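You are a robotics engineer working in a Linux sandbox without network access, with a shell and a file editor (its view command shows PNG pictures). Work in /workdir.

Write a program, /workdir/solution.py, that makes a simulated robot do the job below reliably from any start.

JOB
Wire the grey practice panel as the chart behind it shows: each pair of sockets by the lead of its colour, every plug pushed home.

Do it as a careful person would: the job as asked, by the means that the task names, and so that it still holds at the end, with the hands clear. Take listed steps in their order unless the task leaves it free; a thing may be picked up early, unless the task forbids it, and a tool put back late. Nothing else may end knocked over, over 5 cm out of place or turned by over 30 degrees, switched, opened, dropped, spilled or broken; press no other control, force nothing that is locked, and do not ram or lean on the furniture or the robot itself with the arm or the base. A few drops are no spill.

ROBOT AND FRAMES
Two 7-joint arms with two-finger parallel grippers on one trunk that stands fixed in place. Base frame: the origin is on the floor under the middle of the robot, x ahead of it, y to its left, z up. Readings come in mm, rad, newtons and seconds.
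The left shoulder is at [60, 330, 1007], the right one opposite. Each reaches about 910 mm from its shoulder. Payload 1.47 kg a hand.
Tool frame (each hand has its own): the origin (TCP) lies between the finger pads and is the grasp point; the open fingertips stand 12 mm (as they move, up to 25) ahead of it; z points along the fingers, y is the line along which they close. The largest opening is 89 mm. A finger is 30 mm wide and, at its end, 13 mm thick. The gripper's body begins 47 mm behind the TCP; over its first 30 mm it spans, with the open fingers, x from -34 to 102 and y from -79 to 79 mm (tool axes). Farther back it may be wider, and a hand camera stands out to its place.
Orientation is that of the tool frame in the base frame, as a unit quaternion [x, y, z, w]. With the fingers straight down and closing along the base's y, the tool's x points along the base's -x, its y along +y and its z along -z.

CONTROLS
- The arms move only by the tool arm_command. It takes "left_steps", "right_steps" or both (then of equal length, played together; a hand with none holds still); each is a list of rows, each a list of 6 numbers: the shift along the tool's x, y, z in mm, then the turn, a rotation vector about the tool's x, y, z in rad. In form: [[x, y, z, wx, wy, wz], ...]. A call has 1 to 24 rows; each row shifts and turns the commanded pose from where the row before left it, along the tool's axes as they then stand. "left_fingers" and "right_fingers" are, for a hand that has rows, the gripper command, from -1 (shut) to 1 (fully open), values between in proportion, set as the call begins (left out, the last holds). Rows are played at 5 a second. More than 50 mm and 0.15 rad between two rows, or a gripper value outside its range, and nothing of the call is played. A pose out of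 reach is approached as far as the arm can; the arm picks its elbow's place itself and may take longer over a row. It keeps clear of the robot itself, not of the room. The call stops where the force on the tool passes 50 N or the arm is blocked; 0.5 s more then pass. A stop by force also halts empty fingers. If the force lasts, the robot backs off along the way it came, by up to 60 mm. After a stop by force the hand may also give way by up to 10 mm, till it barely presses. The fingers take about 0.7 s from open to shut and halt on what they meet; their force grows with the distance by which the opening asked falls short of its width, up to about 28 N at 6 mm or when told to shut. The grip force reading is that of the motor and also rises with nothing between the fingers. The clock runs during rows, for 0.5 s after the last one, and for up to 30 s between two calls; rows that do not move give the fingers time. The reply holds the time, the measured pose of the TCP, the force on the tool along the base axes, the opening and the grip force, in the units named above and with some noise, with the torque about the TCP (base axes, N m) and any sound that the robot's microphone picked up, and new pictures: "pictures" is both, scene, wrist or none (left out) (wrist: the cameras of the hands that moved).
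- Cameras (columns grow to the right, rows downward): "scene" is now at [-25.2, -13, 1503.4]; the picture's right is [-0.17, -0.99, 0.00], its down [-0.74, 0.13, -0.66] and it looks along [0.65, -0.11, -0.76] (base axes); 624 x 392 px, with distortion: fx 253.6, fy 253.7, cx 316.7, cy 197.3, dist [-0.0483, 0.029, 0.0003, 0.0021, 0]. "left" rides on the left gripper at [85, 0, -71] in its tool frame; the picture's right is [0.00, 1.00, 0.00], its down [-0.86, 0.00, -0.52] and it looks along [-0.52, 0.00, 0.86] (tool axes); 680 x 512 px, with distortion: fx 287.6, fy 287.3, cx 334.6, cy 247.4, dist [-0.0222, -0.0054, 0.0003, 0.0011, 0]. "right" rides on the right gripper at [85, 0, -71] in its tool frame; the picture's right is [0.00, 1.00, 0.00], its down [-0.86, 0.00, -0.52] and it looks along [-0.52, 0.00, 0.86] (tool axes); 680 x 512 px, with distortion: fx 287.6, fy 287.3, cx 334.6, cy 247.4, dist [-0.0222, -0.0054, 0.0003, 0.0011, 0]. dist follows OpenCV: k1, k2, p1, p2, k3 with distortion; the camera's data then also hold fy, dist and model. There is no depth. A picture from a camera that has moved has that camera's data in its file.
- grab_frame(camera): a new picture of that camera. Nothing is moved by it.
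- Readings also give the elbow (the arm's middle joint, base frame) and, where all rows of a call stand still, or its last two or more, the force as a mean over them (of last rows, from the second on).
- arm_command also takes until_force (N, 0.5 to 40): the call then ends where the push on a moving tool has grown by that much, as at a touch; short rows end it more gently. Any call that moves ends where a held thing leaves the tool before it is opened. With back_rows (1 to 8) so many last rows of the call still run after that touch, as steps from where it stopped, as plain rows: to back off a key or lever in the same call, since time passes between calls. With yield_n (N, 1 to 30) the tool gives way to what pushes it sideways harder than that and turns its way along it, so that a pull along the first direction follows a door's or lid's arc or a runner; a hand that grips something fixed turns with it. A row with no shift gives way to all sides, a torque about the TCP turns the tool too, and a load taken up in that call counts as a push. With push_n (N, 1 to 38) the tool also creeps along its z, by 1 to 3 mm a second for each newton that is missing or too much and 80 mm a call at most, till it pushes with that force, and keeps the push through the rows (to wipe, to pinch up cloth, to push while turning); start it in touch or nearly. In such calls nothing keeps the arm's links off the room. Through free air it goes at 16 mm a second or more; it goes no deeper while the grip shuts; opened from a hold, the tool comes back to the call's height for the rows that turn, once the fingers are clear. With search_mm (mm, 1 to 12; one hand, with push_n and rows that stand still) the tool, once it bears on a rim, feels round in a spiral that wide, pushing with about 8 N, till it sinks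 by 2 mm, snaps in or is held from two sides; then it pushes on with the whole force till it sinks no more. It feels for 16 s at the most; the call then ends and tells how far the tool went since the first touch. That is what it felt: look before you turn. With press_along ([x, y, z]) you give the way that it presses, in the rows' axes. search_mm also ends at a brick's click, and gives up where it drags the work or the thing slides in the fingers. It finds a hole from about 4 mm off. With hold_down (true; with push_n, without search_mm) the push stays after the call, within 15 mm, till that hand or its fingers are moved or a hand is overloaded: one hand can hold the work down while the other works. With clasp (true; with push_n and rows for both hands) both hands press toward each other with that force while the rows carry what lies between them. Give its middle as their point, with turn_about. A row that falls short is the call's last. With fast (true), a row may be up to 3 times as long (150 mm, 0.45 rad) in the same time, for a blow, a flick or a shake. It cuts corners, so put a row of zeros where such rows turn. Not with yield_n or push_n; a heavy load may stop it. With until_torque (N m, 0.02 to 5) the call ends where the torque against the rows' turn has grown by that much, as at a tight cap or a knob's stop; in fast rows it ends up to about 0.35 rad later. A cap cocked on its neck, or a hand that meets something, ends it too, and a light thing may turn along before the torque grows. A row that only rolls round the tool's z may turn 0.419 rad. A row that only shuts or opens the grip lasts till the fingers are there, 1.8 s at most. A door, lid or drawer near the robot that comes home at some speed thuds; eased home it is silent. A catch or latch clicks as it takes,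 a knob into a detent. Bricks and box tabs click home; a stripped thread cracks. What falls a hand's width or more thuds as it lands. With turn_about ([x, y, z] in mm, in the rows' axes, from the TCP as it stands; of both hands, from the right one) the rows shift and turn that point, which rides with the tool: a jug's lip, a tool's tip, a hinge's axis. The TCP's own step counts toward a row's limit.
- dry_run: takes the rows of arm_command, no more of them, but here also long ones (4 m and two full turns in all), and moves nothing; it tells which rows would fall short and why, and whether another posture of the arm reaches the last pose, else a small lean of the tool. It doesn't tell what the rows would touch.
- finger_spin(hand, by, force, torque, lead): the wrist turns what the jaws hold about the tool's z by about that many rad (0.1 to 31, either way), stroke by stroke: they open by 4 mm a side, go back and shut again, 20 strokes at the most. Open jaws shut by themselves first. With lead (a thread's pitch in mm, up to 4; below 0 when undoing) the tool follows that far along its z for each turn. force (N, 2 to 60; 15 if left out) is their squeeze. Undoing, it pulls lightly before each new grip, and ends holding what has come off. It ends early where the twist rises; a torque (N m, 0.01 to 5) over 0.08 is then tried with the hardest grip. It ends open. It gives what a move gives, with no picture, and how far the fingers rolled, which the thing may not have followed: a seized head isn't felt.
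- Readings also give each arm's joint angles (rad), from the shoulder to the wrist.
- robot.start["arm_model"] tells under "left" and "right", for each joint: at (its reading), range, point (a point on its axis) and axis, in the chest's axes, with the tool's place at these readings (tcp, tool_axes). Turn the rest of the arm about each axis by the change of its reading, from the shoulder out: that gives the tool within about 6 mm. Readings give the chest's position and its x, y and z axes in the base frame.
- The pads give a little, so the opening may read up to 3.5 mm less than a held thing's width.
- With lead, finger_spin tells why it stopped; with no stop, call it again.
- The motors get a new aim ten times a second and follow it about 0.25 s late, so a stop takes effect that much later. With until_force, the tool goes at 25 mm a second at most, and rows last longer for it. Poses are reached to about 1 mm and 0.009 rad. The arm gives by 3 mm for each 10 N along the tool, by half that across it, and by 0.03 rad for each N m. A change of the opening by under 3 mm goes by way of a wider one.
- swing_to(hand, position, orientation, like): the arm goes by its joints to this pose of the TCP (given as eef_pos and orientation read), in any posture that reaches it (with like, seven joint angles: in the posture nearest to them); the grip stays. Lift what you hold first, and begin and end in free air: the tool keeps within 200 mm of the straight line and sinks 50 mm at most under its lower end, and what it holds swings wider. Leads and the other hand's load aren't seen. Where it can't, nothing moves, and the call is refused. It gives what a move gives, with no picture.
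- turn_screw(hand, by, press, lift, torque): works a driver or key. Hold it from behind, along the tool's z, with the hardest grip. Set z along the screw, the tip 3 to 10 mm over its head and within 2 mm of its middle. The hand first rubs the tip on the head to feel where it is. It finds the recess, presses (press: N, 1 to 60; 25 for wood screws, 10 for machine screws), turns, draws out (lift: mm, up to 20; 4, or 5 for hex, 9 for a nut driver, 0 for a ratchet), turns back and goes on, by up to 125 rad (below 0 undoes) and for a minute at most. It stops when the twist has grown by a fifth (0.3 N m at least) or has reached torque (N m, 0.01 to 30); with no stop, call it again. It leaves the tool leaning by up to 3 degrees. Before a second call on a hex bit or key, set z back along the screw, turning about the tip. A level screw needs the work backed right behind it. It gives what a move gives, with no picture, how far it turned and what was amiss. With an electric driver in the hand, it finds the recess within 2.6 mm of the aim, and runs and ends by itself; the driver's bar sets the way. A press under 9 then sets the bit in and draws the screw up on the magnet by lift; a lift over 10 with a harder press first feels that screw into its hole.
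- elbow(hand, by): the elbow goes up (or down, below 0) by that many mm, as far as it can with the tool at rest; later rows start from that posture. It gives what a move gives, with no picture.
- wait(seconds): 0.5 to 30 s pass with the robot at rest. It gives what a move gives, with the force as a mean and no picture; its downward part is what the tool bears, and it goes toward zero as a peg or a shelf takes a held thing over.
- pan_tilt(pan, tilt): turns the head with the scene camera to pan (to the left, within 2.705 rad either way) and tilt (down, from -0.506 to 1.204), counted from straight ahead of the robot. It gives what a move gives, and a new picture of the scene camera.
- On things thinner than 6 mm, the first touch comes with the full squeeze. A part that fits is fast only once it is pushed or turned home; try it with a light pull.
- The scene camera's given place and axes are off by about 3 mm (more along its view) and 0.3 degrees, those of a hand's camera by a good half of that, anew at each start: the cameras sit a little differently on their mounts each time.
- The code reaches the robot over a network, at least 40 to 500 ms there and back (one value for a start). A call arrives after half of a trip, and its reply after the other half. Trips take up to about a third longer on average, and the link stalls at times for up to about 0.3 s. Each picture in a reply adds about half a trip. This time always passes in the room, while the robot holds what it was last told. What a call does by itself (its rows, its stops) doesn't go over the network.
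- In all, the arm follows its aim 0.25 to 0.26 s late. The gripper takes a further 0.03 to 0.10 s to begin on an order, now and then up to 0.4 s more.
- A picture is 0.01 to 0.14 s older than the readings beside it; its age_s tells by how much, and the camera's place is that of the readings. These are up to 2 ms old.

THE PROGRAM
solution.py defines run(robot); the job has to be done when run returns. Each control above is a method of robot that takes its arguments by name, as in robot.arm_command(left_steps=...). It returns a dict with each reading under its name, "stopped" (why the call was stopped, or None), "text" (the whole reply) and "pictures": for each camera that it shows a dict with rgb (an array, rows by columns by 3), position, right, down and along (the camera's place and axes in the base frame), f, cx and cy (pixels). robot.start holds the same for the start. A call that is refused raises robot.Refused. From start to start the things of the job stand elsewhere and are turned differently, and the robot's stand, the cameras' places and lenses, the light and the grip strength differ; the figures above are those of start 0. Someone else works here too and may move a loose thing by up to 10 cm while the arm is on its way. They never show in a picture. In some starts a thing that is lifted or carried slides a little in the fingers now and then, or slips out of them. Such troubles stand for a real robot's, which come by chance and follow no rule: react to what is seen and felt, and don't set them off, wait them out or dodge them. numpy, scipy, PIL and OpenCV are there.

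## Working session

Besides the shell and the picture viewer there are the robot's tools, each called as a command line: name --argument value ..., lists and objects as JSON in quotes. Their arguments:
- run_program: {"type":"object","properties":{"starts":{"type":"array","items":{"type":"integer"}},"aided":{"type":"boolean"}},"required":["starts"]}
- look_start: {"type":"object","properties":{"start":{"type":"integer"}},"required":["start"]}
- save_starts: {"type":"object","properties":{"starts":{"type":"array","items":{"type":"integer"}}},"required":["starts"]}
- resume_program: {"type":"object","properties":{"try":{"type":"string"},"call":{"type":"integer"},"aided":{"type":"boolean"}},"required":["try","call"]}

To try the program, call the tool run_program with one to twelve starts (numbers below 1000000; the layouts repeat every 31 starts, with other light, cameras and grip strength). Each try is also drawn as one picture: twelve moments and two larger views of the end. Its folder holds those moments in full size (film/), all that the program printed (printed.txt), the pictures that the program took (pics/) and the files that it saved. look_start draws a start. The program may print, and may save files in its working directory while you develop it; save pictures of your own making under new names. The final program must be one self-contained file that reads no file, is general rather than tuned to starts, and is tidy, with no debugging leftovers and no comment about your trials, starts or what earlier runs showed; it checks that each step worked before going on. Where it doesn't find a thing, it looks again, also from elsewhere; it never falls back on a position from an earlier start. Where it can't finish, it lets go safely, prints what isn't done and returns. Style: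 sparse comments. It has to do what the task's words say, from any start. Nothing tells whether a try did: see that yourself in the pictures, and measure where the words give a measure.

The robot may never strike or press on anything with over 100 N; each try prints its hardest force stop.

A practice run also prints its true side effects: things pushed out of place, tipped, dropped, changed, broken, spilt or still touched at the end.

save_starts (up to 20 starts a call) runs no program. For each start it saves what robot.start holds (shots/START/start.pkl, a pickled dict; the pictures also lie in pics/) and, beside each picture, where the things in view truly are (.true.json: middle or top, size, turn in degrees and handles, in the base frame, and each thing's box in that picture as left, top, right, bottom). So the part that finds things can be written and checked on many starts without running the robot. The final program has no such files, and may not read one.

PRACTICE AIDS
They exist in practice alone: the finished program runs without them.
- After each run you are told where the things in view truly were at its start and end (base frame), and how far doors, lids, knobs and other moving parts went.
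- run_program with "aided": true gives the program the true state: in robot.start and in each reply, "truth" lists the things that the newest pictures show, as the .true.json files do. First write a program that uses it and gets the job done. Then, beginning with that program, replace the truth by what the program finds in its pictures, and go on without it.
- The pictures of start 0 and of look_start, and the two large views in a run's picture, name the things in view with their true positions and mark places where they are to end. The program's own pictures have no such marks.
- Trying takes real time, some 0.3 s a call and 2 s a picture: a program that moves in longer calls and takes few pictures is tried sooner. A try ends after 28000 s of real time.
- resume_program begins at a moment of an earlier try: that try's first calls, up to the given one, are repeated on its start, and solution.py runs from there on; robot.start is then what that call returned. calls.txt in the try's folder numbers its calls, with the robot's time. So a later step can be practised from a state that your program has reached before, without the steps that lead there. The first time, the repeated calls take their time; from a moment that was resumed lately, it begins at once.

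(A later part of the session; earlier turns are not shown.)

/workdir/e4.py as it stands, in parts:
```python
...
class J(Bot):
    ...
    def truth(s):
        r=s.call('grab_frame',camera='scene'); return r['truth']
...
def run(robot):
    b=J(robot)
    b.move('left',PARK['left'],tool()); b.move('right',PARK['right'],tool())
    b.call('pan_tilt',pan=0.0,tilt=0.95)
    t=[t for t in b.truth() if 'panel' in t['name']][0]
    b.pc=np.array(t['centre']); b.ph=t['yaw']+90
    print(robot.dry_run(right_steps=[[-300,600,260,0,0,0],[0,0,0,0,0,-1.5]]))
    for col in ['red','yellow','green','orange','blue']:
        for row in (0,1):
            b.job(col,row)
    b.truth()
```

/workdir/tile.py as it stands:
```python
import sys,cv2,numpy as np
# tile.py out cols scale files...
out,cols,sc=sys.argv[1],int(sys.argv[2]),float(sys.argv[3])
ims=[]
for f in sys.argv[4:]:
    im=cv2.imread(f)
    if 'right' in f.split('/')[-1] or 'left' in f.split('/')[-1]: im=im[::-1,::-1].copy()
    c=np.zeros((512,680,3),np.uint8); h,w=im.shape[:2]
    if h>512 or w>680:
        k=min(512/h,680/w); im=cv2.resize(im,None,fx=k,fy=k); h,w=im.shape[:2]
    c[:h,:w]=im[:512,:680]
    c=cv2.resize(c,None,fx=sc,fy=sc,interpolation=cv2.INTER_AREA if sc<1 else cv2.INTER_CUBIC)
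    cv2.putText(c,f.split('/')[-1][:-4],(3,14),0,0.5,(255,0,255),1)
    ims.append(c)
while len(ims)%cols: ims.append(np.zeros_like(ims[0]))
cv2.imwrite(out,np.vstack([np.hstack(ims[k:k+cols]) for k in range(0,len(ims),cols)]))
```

```bash
cd /workdir; python3 - <<'E'
t=open('e4.py').read()
t=t.replace("""    t=[t for t in b.truth() if 'panel' in t['name']][0]
    b.pc=np.array(t['centre']); b.ph=t['yaw']+90
    print(robot.dry_run(right_steps=[[-300,600,260,0,0,0],[0,0,0,0,0,-1.5]]))
""","""    key=round(robot.start['left_eef_pos'][0])
    x,y,b.ph={373:(626,14,1),382:(686,-75,-3),345:(637.3,-11,1.3)}[key]; b.pc=np.array([x,y,807.])
""").replace("    b.truth()\n","    b.truth(); print('\\n'*3000)\n")
open('e4.py','w').write(t)
E
cat lib0.py e4.py > solution.py
```

```text
(no output)
```

run_program --starts '[11,20]' --aided true

```text
start 11: the program ran to its end; ended at 267 s after 142 calls; force stops 0; side effects: none; picture: runs/009_start11/film.png
truly, at the start (base frame, mm): blue lead middle [378.0, 165.0, 743.0]; blue plug middle [478.0, 169.0, 746.0], turned -97.0 degrees; blue plug middle [474.0, 134.0, 746.0], turned -97.0 degrees; red lead middle [361.0, 87.0, 743.0]; red plug middle [460.0, 70.0, 746.0], turned -110.0 degrees; red plug middle [448.0, 37.0, 746.0], turned -110.0 degrees; yellow lead middle [393.0, -30.0, 743.0]; yellow plug middle [490.0, -8.0, 746.0], turned -88.0 degrees; yellow plug middle [492.0, -43.0, 746.0], turned -88.0 degrees; orange lead middle [400.0, -112.0, 743.0]; orange plug middle [497.0, -88.0, 746.0], turned -86.0 degrees; orange plug middle [499.0, -123.0, 746.0], turned -86.0 degrees; green lead middle [394.0, -181.0, 743.0]; green plug middle [494.0, -180.0, 746.0], turned -100.0 degrees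; green plug middle [488.0, -215.0, 746.0], turned -100.0 degrees; practice panel middle [626.0, 14.0, 807.0], turned -89.0 degrees
truly, at the end (base frame, mm): blue lead middle [539.0, -174.0, 780.0]; blue plug middle [584.0, -55.0, 810.0], turned -58.0 degrees; blue plug middle [646.0, -220.0, 770.0], turned -70.0 degrees; red lead middle [569.0, -60.0, 801.0]; red plug middle [552.0, 27.0, 770.0], turned -69.0 degrees; red plug middle [660.0, -74.0, 836.0], turned -69.0 degrees; yellow lead middle [588.0, -143.0, 792.0]; yellow plug middle [576.0, -35.0, 770.0], turned -69.0 degrees; yellow plug middle [706.0, -197.0, 836.0], turned -70.0 degrees; orange lead middle [509.0, -155.0, 761.0]; orange plug middle [579.0, -84.0, 746.0], turned 129.0 degrees; orange plug middle [608.0, -153.0, 754.0], turned 17.0 degrees; green lead middle [581.0, -48.0, 794.0]; green plug middle [606.0, 10.0, 818.0], turned 83.0 degrees; green plug middle [598.0, -97.0, 770.0], turned -69.0 degrees; practice panel middle [672.0, -69.0, 807.0], turned -69.0 degrees

start 20: the program ran to its end; ended at 275 s after 142 calls; force stops 0; side effects: none; picture: runs/009_start20/film.png
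truly, at the start (base frame, mm): blue lead middle [514.0, 133.0, 743.0]; blue plug middle [603.0, 179.0, 746.0], turned -73.0 degrees; blue plug middle [613.0, 145.0, 746.0], turned -73.0 degrees; red lead middle [425.0, 16.0, 743.0]; red plug middle [525.0, 25.0, 746.0], turned -95.0 degrees; red plug middle [522.0, -10.0, 746.0], turned -95.0 degrees; yellow lead middle [455.0, -74.0, 743.0]; yellow plug middle [553.0, -50.0, 746.0], turned -86.0 degrees; yellow plug middle [555.0, -85.0, 746.0], turned -86.0 degrees; orange lead middle [440.0, -167.0, 743.0]; orange plug middle [537.0, -142.0, 746.0], turned -85.0 degrees; orange plug middle [540.0, -177.0, 746.0], turned -85.0 degrees; green lead middle [422.0, -273.0, 743.0]; green plug middle [512.0, -230.0, 746.0], turned -75.0 degrees; green plug middle [522.0, -264.0, 746.0], turned -75.0 degrees; practice panel middle [686.0, -75.0, 807.0], turned -93.0 degrees
truly, at the end (base frame, mm): blue lead middle [479.0, -137.0, 743.0]; blue plug middle [529.0, -12.0, 747.0], turned -33.0 degrees; blue plug middle [581.0, -214.0, 747.0], turned -101.0 degrees; red lead middle [520.0, 24.0, 758.0]; red plug middle [616.0, 61.0, 770.0], turned -93.0 degrees; red plug middle [593.0, -62.0, 781.0], turned -132.0 degrees; yellow lead middle [577.0, -113.0, 775.0]; yellow plug middle [612.0, -4.0, 770.0], turned -93.0 degrees; yellow plug middle [664.0, -206.0, 836.0], turned -94.0 degrees; orange lead middle [633.0, -54.0, 825.0]; orange plug middle [552.0, -94.0, 758.0], turned 104.0 degrees; orange plug middle [680.0, 57.0, 836.0], turned -93.0 degrees; green lead middle [562.0, -20.0, 803.0]; green plug middle [669.0, -9.0, 835.0], turned -91.0 degrees; green plug middle [608.0, -70.0, 770.0], turned -94.0 degrees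; practice panel middle [686.0, -75.0, 807.0], turned -93.0 degrees
```

```bash
cd /workdir; for s in 11 20; do grep -E "FREE|snap|stopped|thud" runs/009_start$s/printed.txt | cut -c1-210 | sed -e 's/array//g' -e 's/stopped in row//' -e 's/(\(left\|right\) hand): the force on the tool change[a-z]*//'; echo; done; ls runs/009_start11/pics/*.png | wc -l
```

```text
FREE red [(([460.,  70., 746.]), -20.0, 90), (([448.,  37., 746.]), -20.0, 90)]
move left [545.7 144.6 789.9] err [-6.1  0.2 -0.6] [-0.002  0.004  0.001]  15  F [-1.4, 0.3, -0.2] T [0.0, 0.02, -0.01] w 12.8 t 23.1 ['heard: snap']
FREE red [(([454.,  37., 747.]), -54.0, 90)]
move right [613.   13.8 856.1] err [-7.9  0.1  0.7] [-0.008  0.008 -0.003]  15  F [-0.8, -0.6, 0.4] T [-0.03, 0.0, -0.03] w 13.0 t 49.5 ['heard: snap']
FREE yellow [(([490.,  -8., 746.]), 2.0, 90), (([492., -43., 746.]), 2.0, 90)]
move left [546.9  78.6 789.2] err [-7.8 -0.2 -0.3] [0.006 0.004 0.001]  15  F [-0.6, 0.5, 0.8] T [-0.01, 0.03, 0.03] w 12.7 t 76.2 ['heard: snap']
FREE yellow [(([497., -40., 747.]), -40.0, 90)]
move right [ 615.3 -118.2  855.1] err [-7.3 -0.1  0.6] [ 0.    -0.006 -0.003]  15  F [-1.2, -1.2, 0.2] T [-0.03, -0.02, -0.03] w 12.6 t 101.8 ['heard: sna
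FREE green [(([ 494., -180.,  746.]), -10.0, 90), (([ 488., -215.,  746.]), -10.0, 90)]
move right [548.   12.6 789.2] err [-5.   0.2 -0.5] [-0.002 -0.     0.003]  15  F [-2.0, -2.2, 1.6] T [-0.04, -0.01, 0.0] w 12.9 t 129.6 ['heard: snap']
FREE green [(([ 499., -161.,  747.]), 131.0, 89)]
move left [611.9  79.8 856. ] err [-21.9  -1.   -0.3] [ 0.    -0.006 -0.003]  9   F [-2.2, -0.7, 1.0] T [-0.01, 0.04, 0.0] w 13.0 t 157.9 []
FREE orange [(([497., -88., 747.]), 4.0, 90), (([ 500., -122.,  747.]), 0.0, 90)]
move right [549.2 -53.4 788.6] err [-20.9   1.   -0.3] [ 0.006 -0.01   0.005]  9  F [-1.1, -0.7, 0.9] T [0.01, -0.02, -0.03] w 13.0 t 182.8 []
FREE orange [(([518., -78., 747.]), -40.0, 90), (([529., -49., 750.]), 10.0, 73)]
move left [522.1 -50.2 860. ] err [  0.4  -0.4 -58.9] [-0.007 -0.015 -0.002]  3 (left hand): the held thing left the tool;  F [0.4, -0.8, 1.1] T [0.0, -0.02, 0.01] w 0.0 t 201.6 []
FREE blue [(([478., 169., 746.]), -7.0, 90), (([474., 134., 746.]), -7.0, 90)]
move right [ 550.3 -119.3  791.1] err [-9.2 -0.1 -0.2] [-0.002  0.006  0.003]  15  F [0.5, 0.4, -3.4] T [0.01, 0.06, 0.01] w 12.8 t 237.9 ['heard: snap']
FREE blue [(([465.,  79., 747.]), 71.0, 90)]

FREE red [(([525.,  25., 746.]), -5.0, 90), (([522., -10., 746.]), -5.0, 90)]
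move left [615.   60.9 789.2] err [-6.4  0.9 -0.2] [ 0.     0.008 -0.004]  15  F [-1.2, 0.3, 0.4] T [0.0, 0.04, -0.02] w 12.6 t 23.8 ['heard: snap']
FREE red [(([535., -18., 747.]), -48.0, 90)]
move right [673.  -74.3 854.4] err [-25.5   4.1  -3.2] [-0.004  0.008  0.002]  6  F [-2.8, -0.2, 0.5] T [-0.04, 0.02, -0.02] w 12.8 t 50.0 []
FREE yellow [(([553., -50., 746.]), 4.0, 90), (([555., -85., 746.]), 4.0, 90)]
move right [611.6  -5.  790.1] err [-4.9  0.8 -0.6] [-0.    -0.004 -0.002]  F [-10.6, -1.3, 1.0] T [0.0, 0.07, -0.09] w 12.7 t 76.0 ['heard: snap']
FREE yellow [(([561., -84., 747.]), -34.0, 90)]
move right [ 666.1 -206.1  855.7] err [-8.7  0.3 -1.2] [ 0.004  0.002 -0.004]  15  F [-0.1, 0.3, -3.4] T [0.04, 0.15, -0.01] w 12.8 t 105.1 ['heard: snap'
FREE green [(([ 512., -230.,  746.]), 15.0, 90), (([ 522., -264.,  746.]), 15.0, 90)]
move right [608.1 -70.9 789.6] err [-6.4  0.8 -0.2] [-0.002 -0.002  0.004]  15  F [1.8, 2.8, -3.0] T [0.07, 0.09, 0.03] w 12.7 t 131.5 ['heard: snap']
FREE green [(([ 511., -206.,  747.]), -78.0, 86)]
FREE orange [(([ 537., -142.,  747.]), 4.0, 90), (([ 541., -174.,  747.]), 2.0, 90)]
move right [ 604.7 -136.8  789.5] err [-34.3  -2.7  -0.1] [ 0.004 -0.006 -0.012]  7  F [-2.2, -0.4, 0.4] T [-0.03, 0.03, -0.02] w 12.9 t 184.6 []
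FREE orange [(([ 572., -134.,  746.]), -21.0, 90), (([ 581., -131.,  758.]), 7.0, 82)]
move left [679.9  57.5 855.5] err [-4.7  0.  -2.2] [0.002 0.002 0.004]  F [-9.2, 1.9, -1.6] T [0.04, 0.24, -0.02] w 12.7 t 212.3 ['heard: snap']
FREE blue [(([603., 179., 746.]), 17.0, 90), (([613., 145., 746.]), 17.0, 90)]
move right [ 601.2 -202.7  793.8] err [-32.1  -8.8   1.9] [ 0.004 -0.002 -0.01 ]  7  F [-0.9, -0.5, 0.0] T [-0.01, 0.02, 0.03] w 13.0 t 245.5 []
FREE blue [(([535., -19., 747.]), 61.0, 90), (([ 581., -214.,  747.]), -11.0, 90)]

45
```

View /workdir/runs/009_start11/film.png

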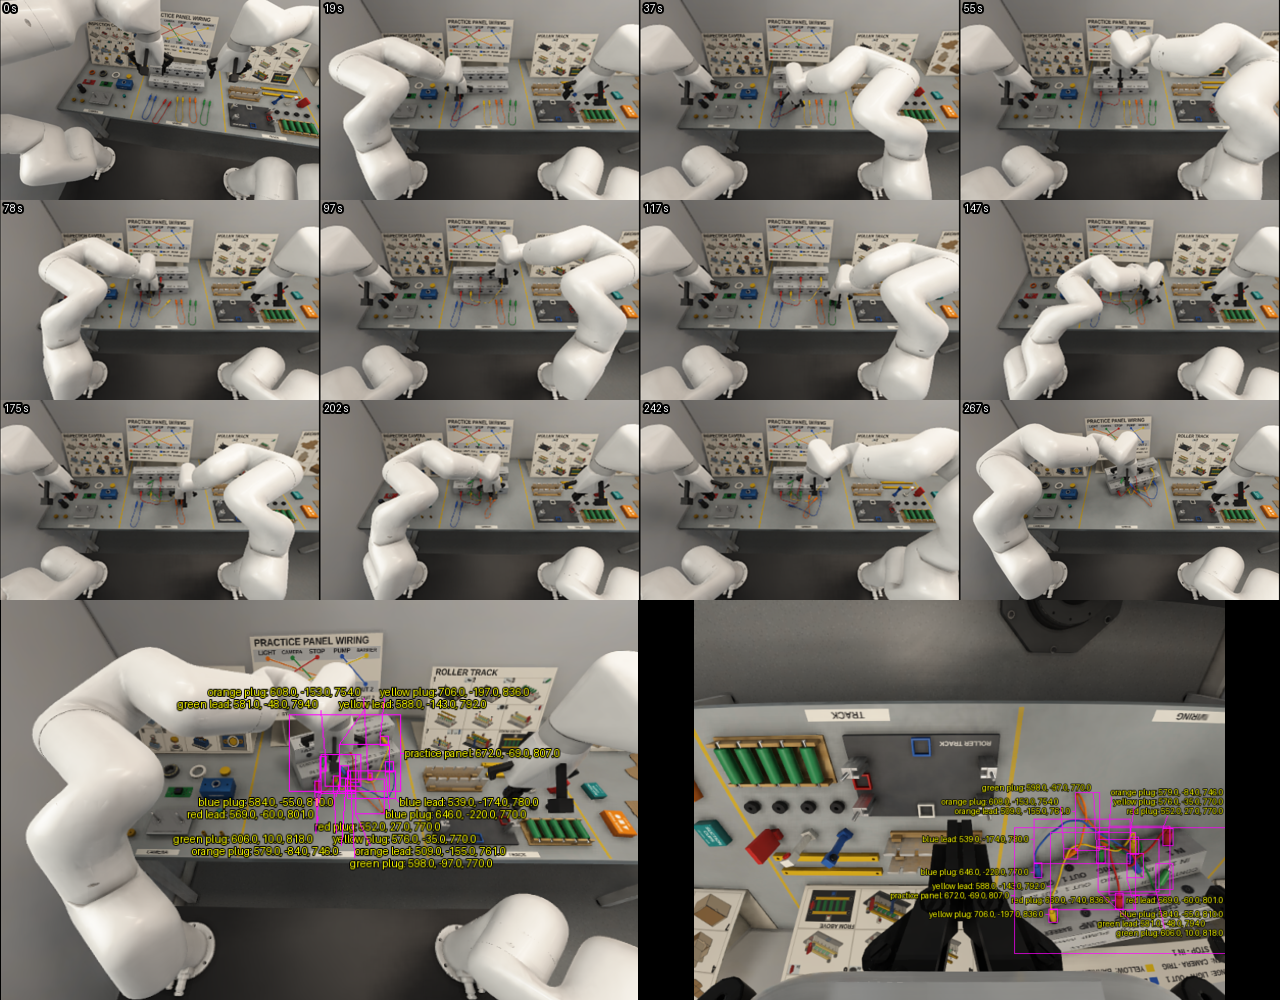

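```bash
cd /workdir; grep -v '^$' runs/009_start11/printed.txt | tail -16 | cut -c1-190; python3 tile.py v/a.png 4 0.72 $(ls runs/009_start11/pics/*[1-9]*_{left,right}.png | grep -v 000_ | sort | awk 'NR>=3' | head -28 | awk 'NR%3!=0 || NR>20' | head -16)
```

```text
move right [ 531.1 -119.6  840.9] err [-0.5  0.8  1.4] [ 0.01  -0.01  -0.002]  F [-0.3, 0.7, 0.0] T [-0.03, -0.03, -0.02] w 24.6 t 240.7 []
move right [473.3 -52.6 930. ] err [-0.6 -0.2  1.9] [ 0.008 -0.008  0.005]  F [-0.2, -1.4, 0.0] T [0.01, -0.01, -0.01] w 0.0 t 242.1 []
move right [443.3 -52.6 950. ] err [-0.2 -0.9  0.9] [ 0.008 -0.01   0.005]  F [0.0, -0.5, -0.3] T [-0.03, -0.03, 0.03] w 0.0 t 242.9 []
move right [ 330 -400 1030] err [-0.6  0.  -1.7] [ 0.006 -0.01   0.   ]  F [-0.3, 0.1, -0.7] T [-0.01, 0.0, 0.0] w 0.0 t 245.5 []
FREE blue [(array([465.,  79., 747.]), 71.0, 90)]
move left [462.7  72.4 900. ] err [-2.5 -0.2 -2.4] [0.009 0.001 0.001]  F [-0.4, 0.2, 0.1] T [-0.05, -0.01, 0.01] w 26.7 t 248.4 []
move left [462.7  72.4 800. ] err [-3.1 -1.  -3.3] [ 0.006 -0.001 -0.004]  F [0.13, -0.01, -0.27] T [0.0, -0.03, -0.02] w 26.7 t 250.0 []
move left [462.7  72.4 766.7] err [-3.2  0.  -1.6] [ 0.003 -0.    -0.002]  F [1.4, -0.6, 0.4] T [-0.03, -0.02, 0.02] w 26.7 t 251.9 []
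move left [462.7  72.4 766.7] err [-3.5 -0.2 -1.5] [ 0.003 -0.    -0.002]  F [0.49, -0.03, 2.72] T [-0.06, 0.02, -0.02] w 12.9 t 253.7 []
move left [462.7  72.4 860. ] err [-2.7  2.1 -4. ] [0.006 0.002 0.001]  F [2.5, 2.7, -4.3] T [-0.06, -0.01, 0.04] w 12.9 t 255.2 []
move left [567.2 -53.  870. ] err [ -7.9   5.8 -10.8] [0.026 0.02  0.007]  F [-7.7, 8.1, -6.4] T [0.24, 0.3, 0.13] w 12.9 t 258.0 []
move left [585.2 -52.7 854.2] err [-10.    5.7 -11.3] [0.024 0.026 0.003]  F [-10.77, 10.54, -4.95] T [0.24, 0.34, 0.14] w 12.9 t 259.4 []
move left [614.2 -52.2 854.2] err [-14.7   1.4 -12.3] [ 0.02   0.034 -0.007]  F [-17.4, 9.2, -5.9] T [0.23, 0.52, 0.06] w 12.9 t 263.1 []
move left [599.5 -50.8 841.9] err [-3.7 -1.5 -2.5] [ 0.006  0.    -0.006]  F [0.04, 0.07, 0.15] T [0.0, 0.02, 0.03] w 25.0 t 264.2 []
move left [589.5 -51.  891.9] err [-4.  -0.8 -3.2] [ 0.006  0.    -0.006]  F [-0.1, -0.2, 0.4] T [-0.02, 0.02, 0.02] w 25.0 t 265.6 []
move left [537.2 -19.  930. ] err [-4.2 -1.2 -3.8] [ 0.002  0.006 -0.002]  F [0.0, 0.4, 0.8] T [-0.01, -0.02, -0.04] w 0.2 t 266.6 []
```

View /workdir/v/a.png

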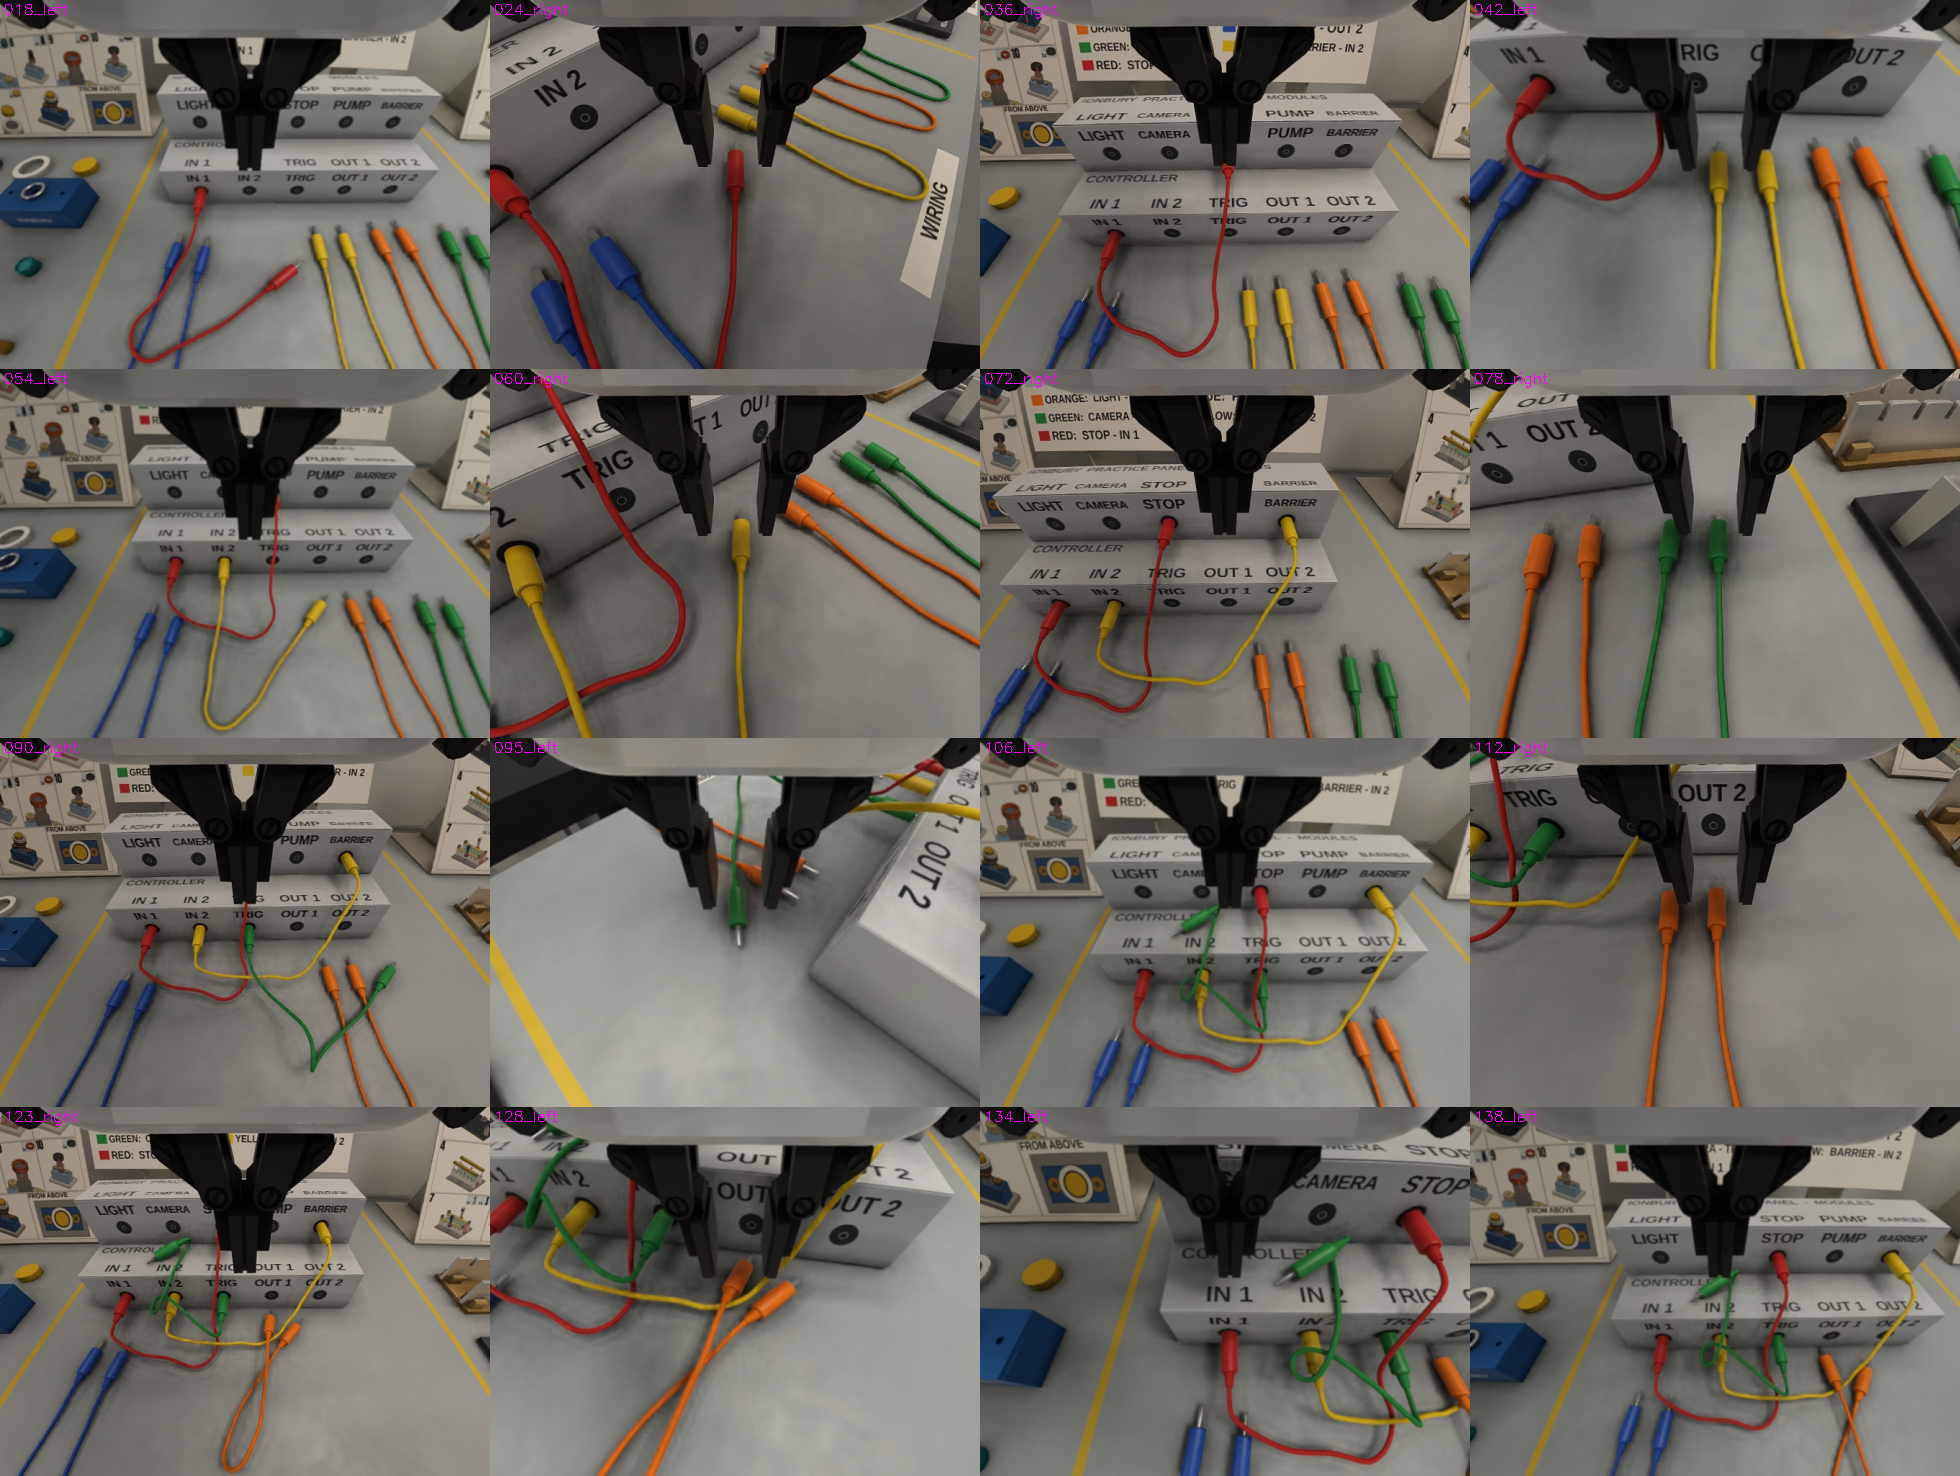

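```bash
cd /workdir; grep -v '^$' runs/009_start20/printed.txt | sed -n '17,30p' | cut -c1-170; ls runs/009_start20/pics/ | grep png | grep -v scene | tr '\n' ' '; python3 - <<'E'
import cv2,glob,numpy as np
fs=sorted(f for f in glob.glob('runs/009_start*/pics/*t.png') if '000_' not in f)
a=[f for f in fs if 'start20' in f][1::3]; b=[f for f in fs if 'start11' in f][1::3]
rows=[]
for L in (a,b):
    ims=[]
    for f in L[:10]:
        im=cv2.imread(f)[::-1,::-1][90:290,295:395]; im=cv2.resize(im,None,fx=2,fy=2,interpolation=cv2.INTER_CUBIC); cv2.putText(im,f.split('/')[-1][:-4],(3,14),0,0.5,(255,0,255),1); ims.append(im)
    while len(ims)<10: ims.append(ims[0]*0)
    rows.append(np.hstack(ims))
cv2.imwrite('v/a.png',np.vstack(rows))
E
```

```text
FREE red [(array([535., -18., 747.]), -48.0, 90)]
move right [530.3 -12.8 900. ] err [-1.3  1.4 -3.8] [0.    0.    0.002]  F [-0.6, 0.6, 0.2] T [0.04, -0.01, -0.01] w 26.9 t 37.0 []
move right [530.3 -12.8 800. ] err [-0.7  1.6 -2.6] [0.    0.    0.002]  F [0.32, -0.06, -0.34] T [0.02, 0.01, -0.02] w 26.9 t 38.7 []
move right [530.3 -12.8 766.7] err [-0.2  1.8 -1.4] [0.    0.    0.002]  F [1.2, -0.8, 1.6] T [-0.05, 0.01, -0.02] w 26.5 t 40.7 []
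move right [530.3 -12.8 766.7] err [-0.3  2.  -1.3] [0.    0.    0.002]  F [-0.15, -0.26, 2.85] T [-0.04, 0.01, -0.01] w 12.8 t 42.6 []
move right [530.3 -12.8 860. ] err [-1.6  0.7 -1.2] [0.    0.    0.002]  F [-0.4, -0.4, 0.6] T [-0.01, 0.0, 0.0] w 12.8 t 44.3 []
move right [626.1 -71.9 870. ] err [-1.1  2.  -3.1] [-0.002 -0.002  0.004]  F [0.2, -0.3, 0.3] T [-0.01, -0.01, -0.03] w 12.8 t 46.4 []
move right [644.1 -72.8 854.4] err [-0.7  2.2 -2.7] [-0.002 -0.002  0.002]  F [0.02, 0.28, -0.36] T [0.02, -0.02, -0.03] w 12.8 t 47.9 []
move right [673.  -74.3 854.4] err [-25.5   4.1  -3.2] [-0.004  0.008  0.002] stopped in row 6 (right hand): the force on the tool changed F [-2.8, -0.2, 0.5] T [-0.04, 0
move right [647.5 -70.2 851.2] err [ 1.  -0.9  0.9] [-0.    -0.008  0.   ]  F [-0.37, 0.1, -0.05] T [-0.03, 0.02, 0.01] w 24.9 t 51.5 []
move right [637.5 -69.7 901.2] err [ 1.3 -0.8  0.7] [-0.   -0.01  0.  ]  F [-0.1, -0.5, -0.3] T [0.0, -0.04, -0.05] w 24.9 t 53.0 []
move right [596. -75. 930.] err [ 1.7 -0.4  1.3] [ 0.008 -0.008  0.001]  F [-0.4, -0.8, -0.2] T [0.02, 0.04, -0.01] w 0.0 t 54.2 []
move right [566. -75. 950.] err [ 1.6 -2.5  0.6] [ 0.008 -0.008  0.001]  F [0.2, -0.3, 0.6] T [0.02, -0.03, 0.02] w 0.0 t 55.1 []
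move right [ 330 -400 1030] err [-1.1 -0.9 -3.6] [ 0.004 -0.012 -0.004]  F [-0.4, 0.2, -0.6] T [-0.02, -0.03, 0.02] w 0.0 t 58.2 []
000_left.png 000_right.png 006_left.png 012_left.png 018_left.png 024_right.png 031_right.png 036_right.png 042_right.png 048_right.png 054_right.png 060_right.png 067_right.png 072_right.png 078_right.png 084_right.png 090_right.png 095_right.png 101_right.png 106_right.png 111_right.png 117_right.png 121_right.png 127_left.png 133_left.png 138_left.png 143_right.png 149_right.png 154_right.png 159_left.png 165_left.png 169_left.png 
```

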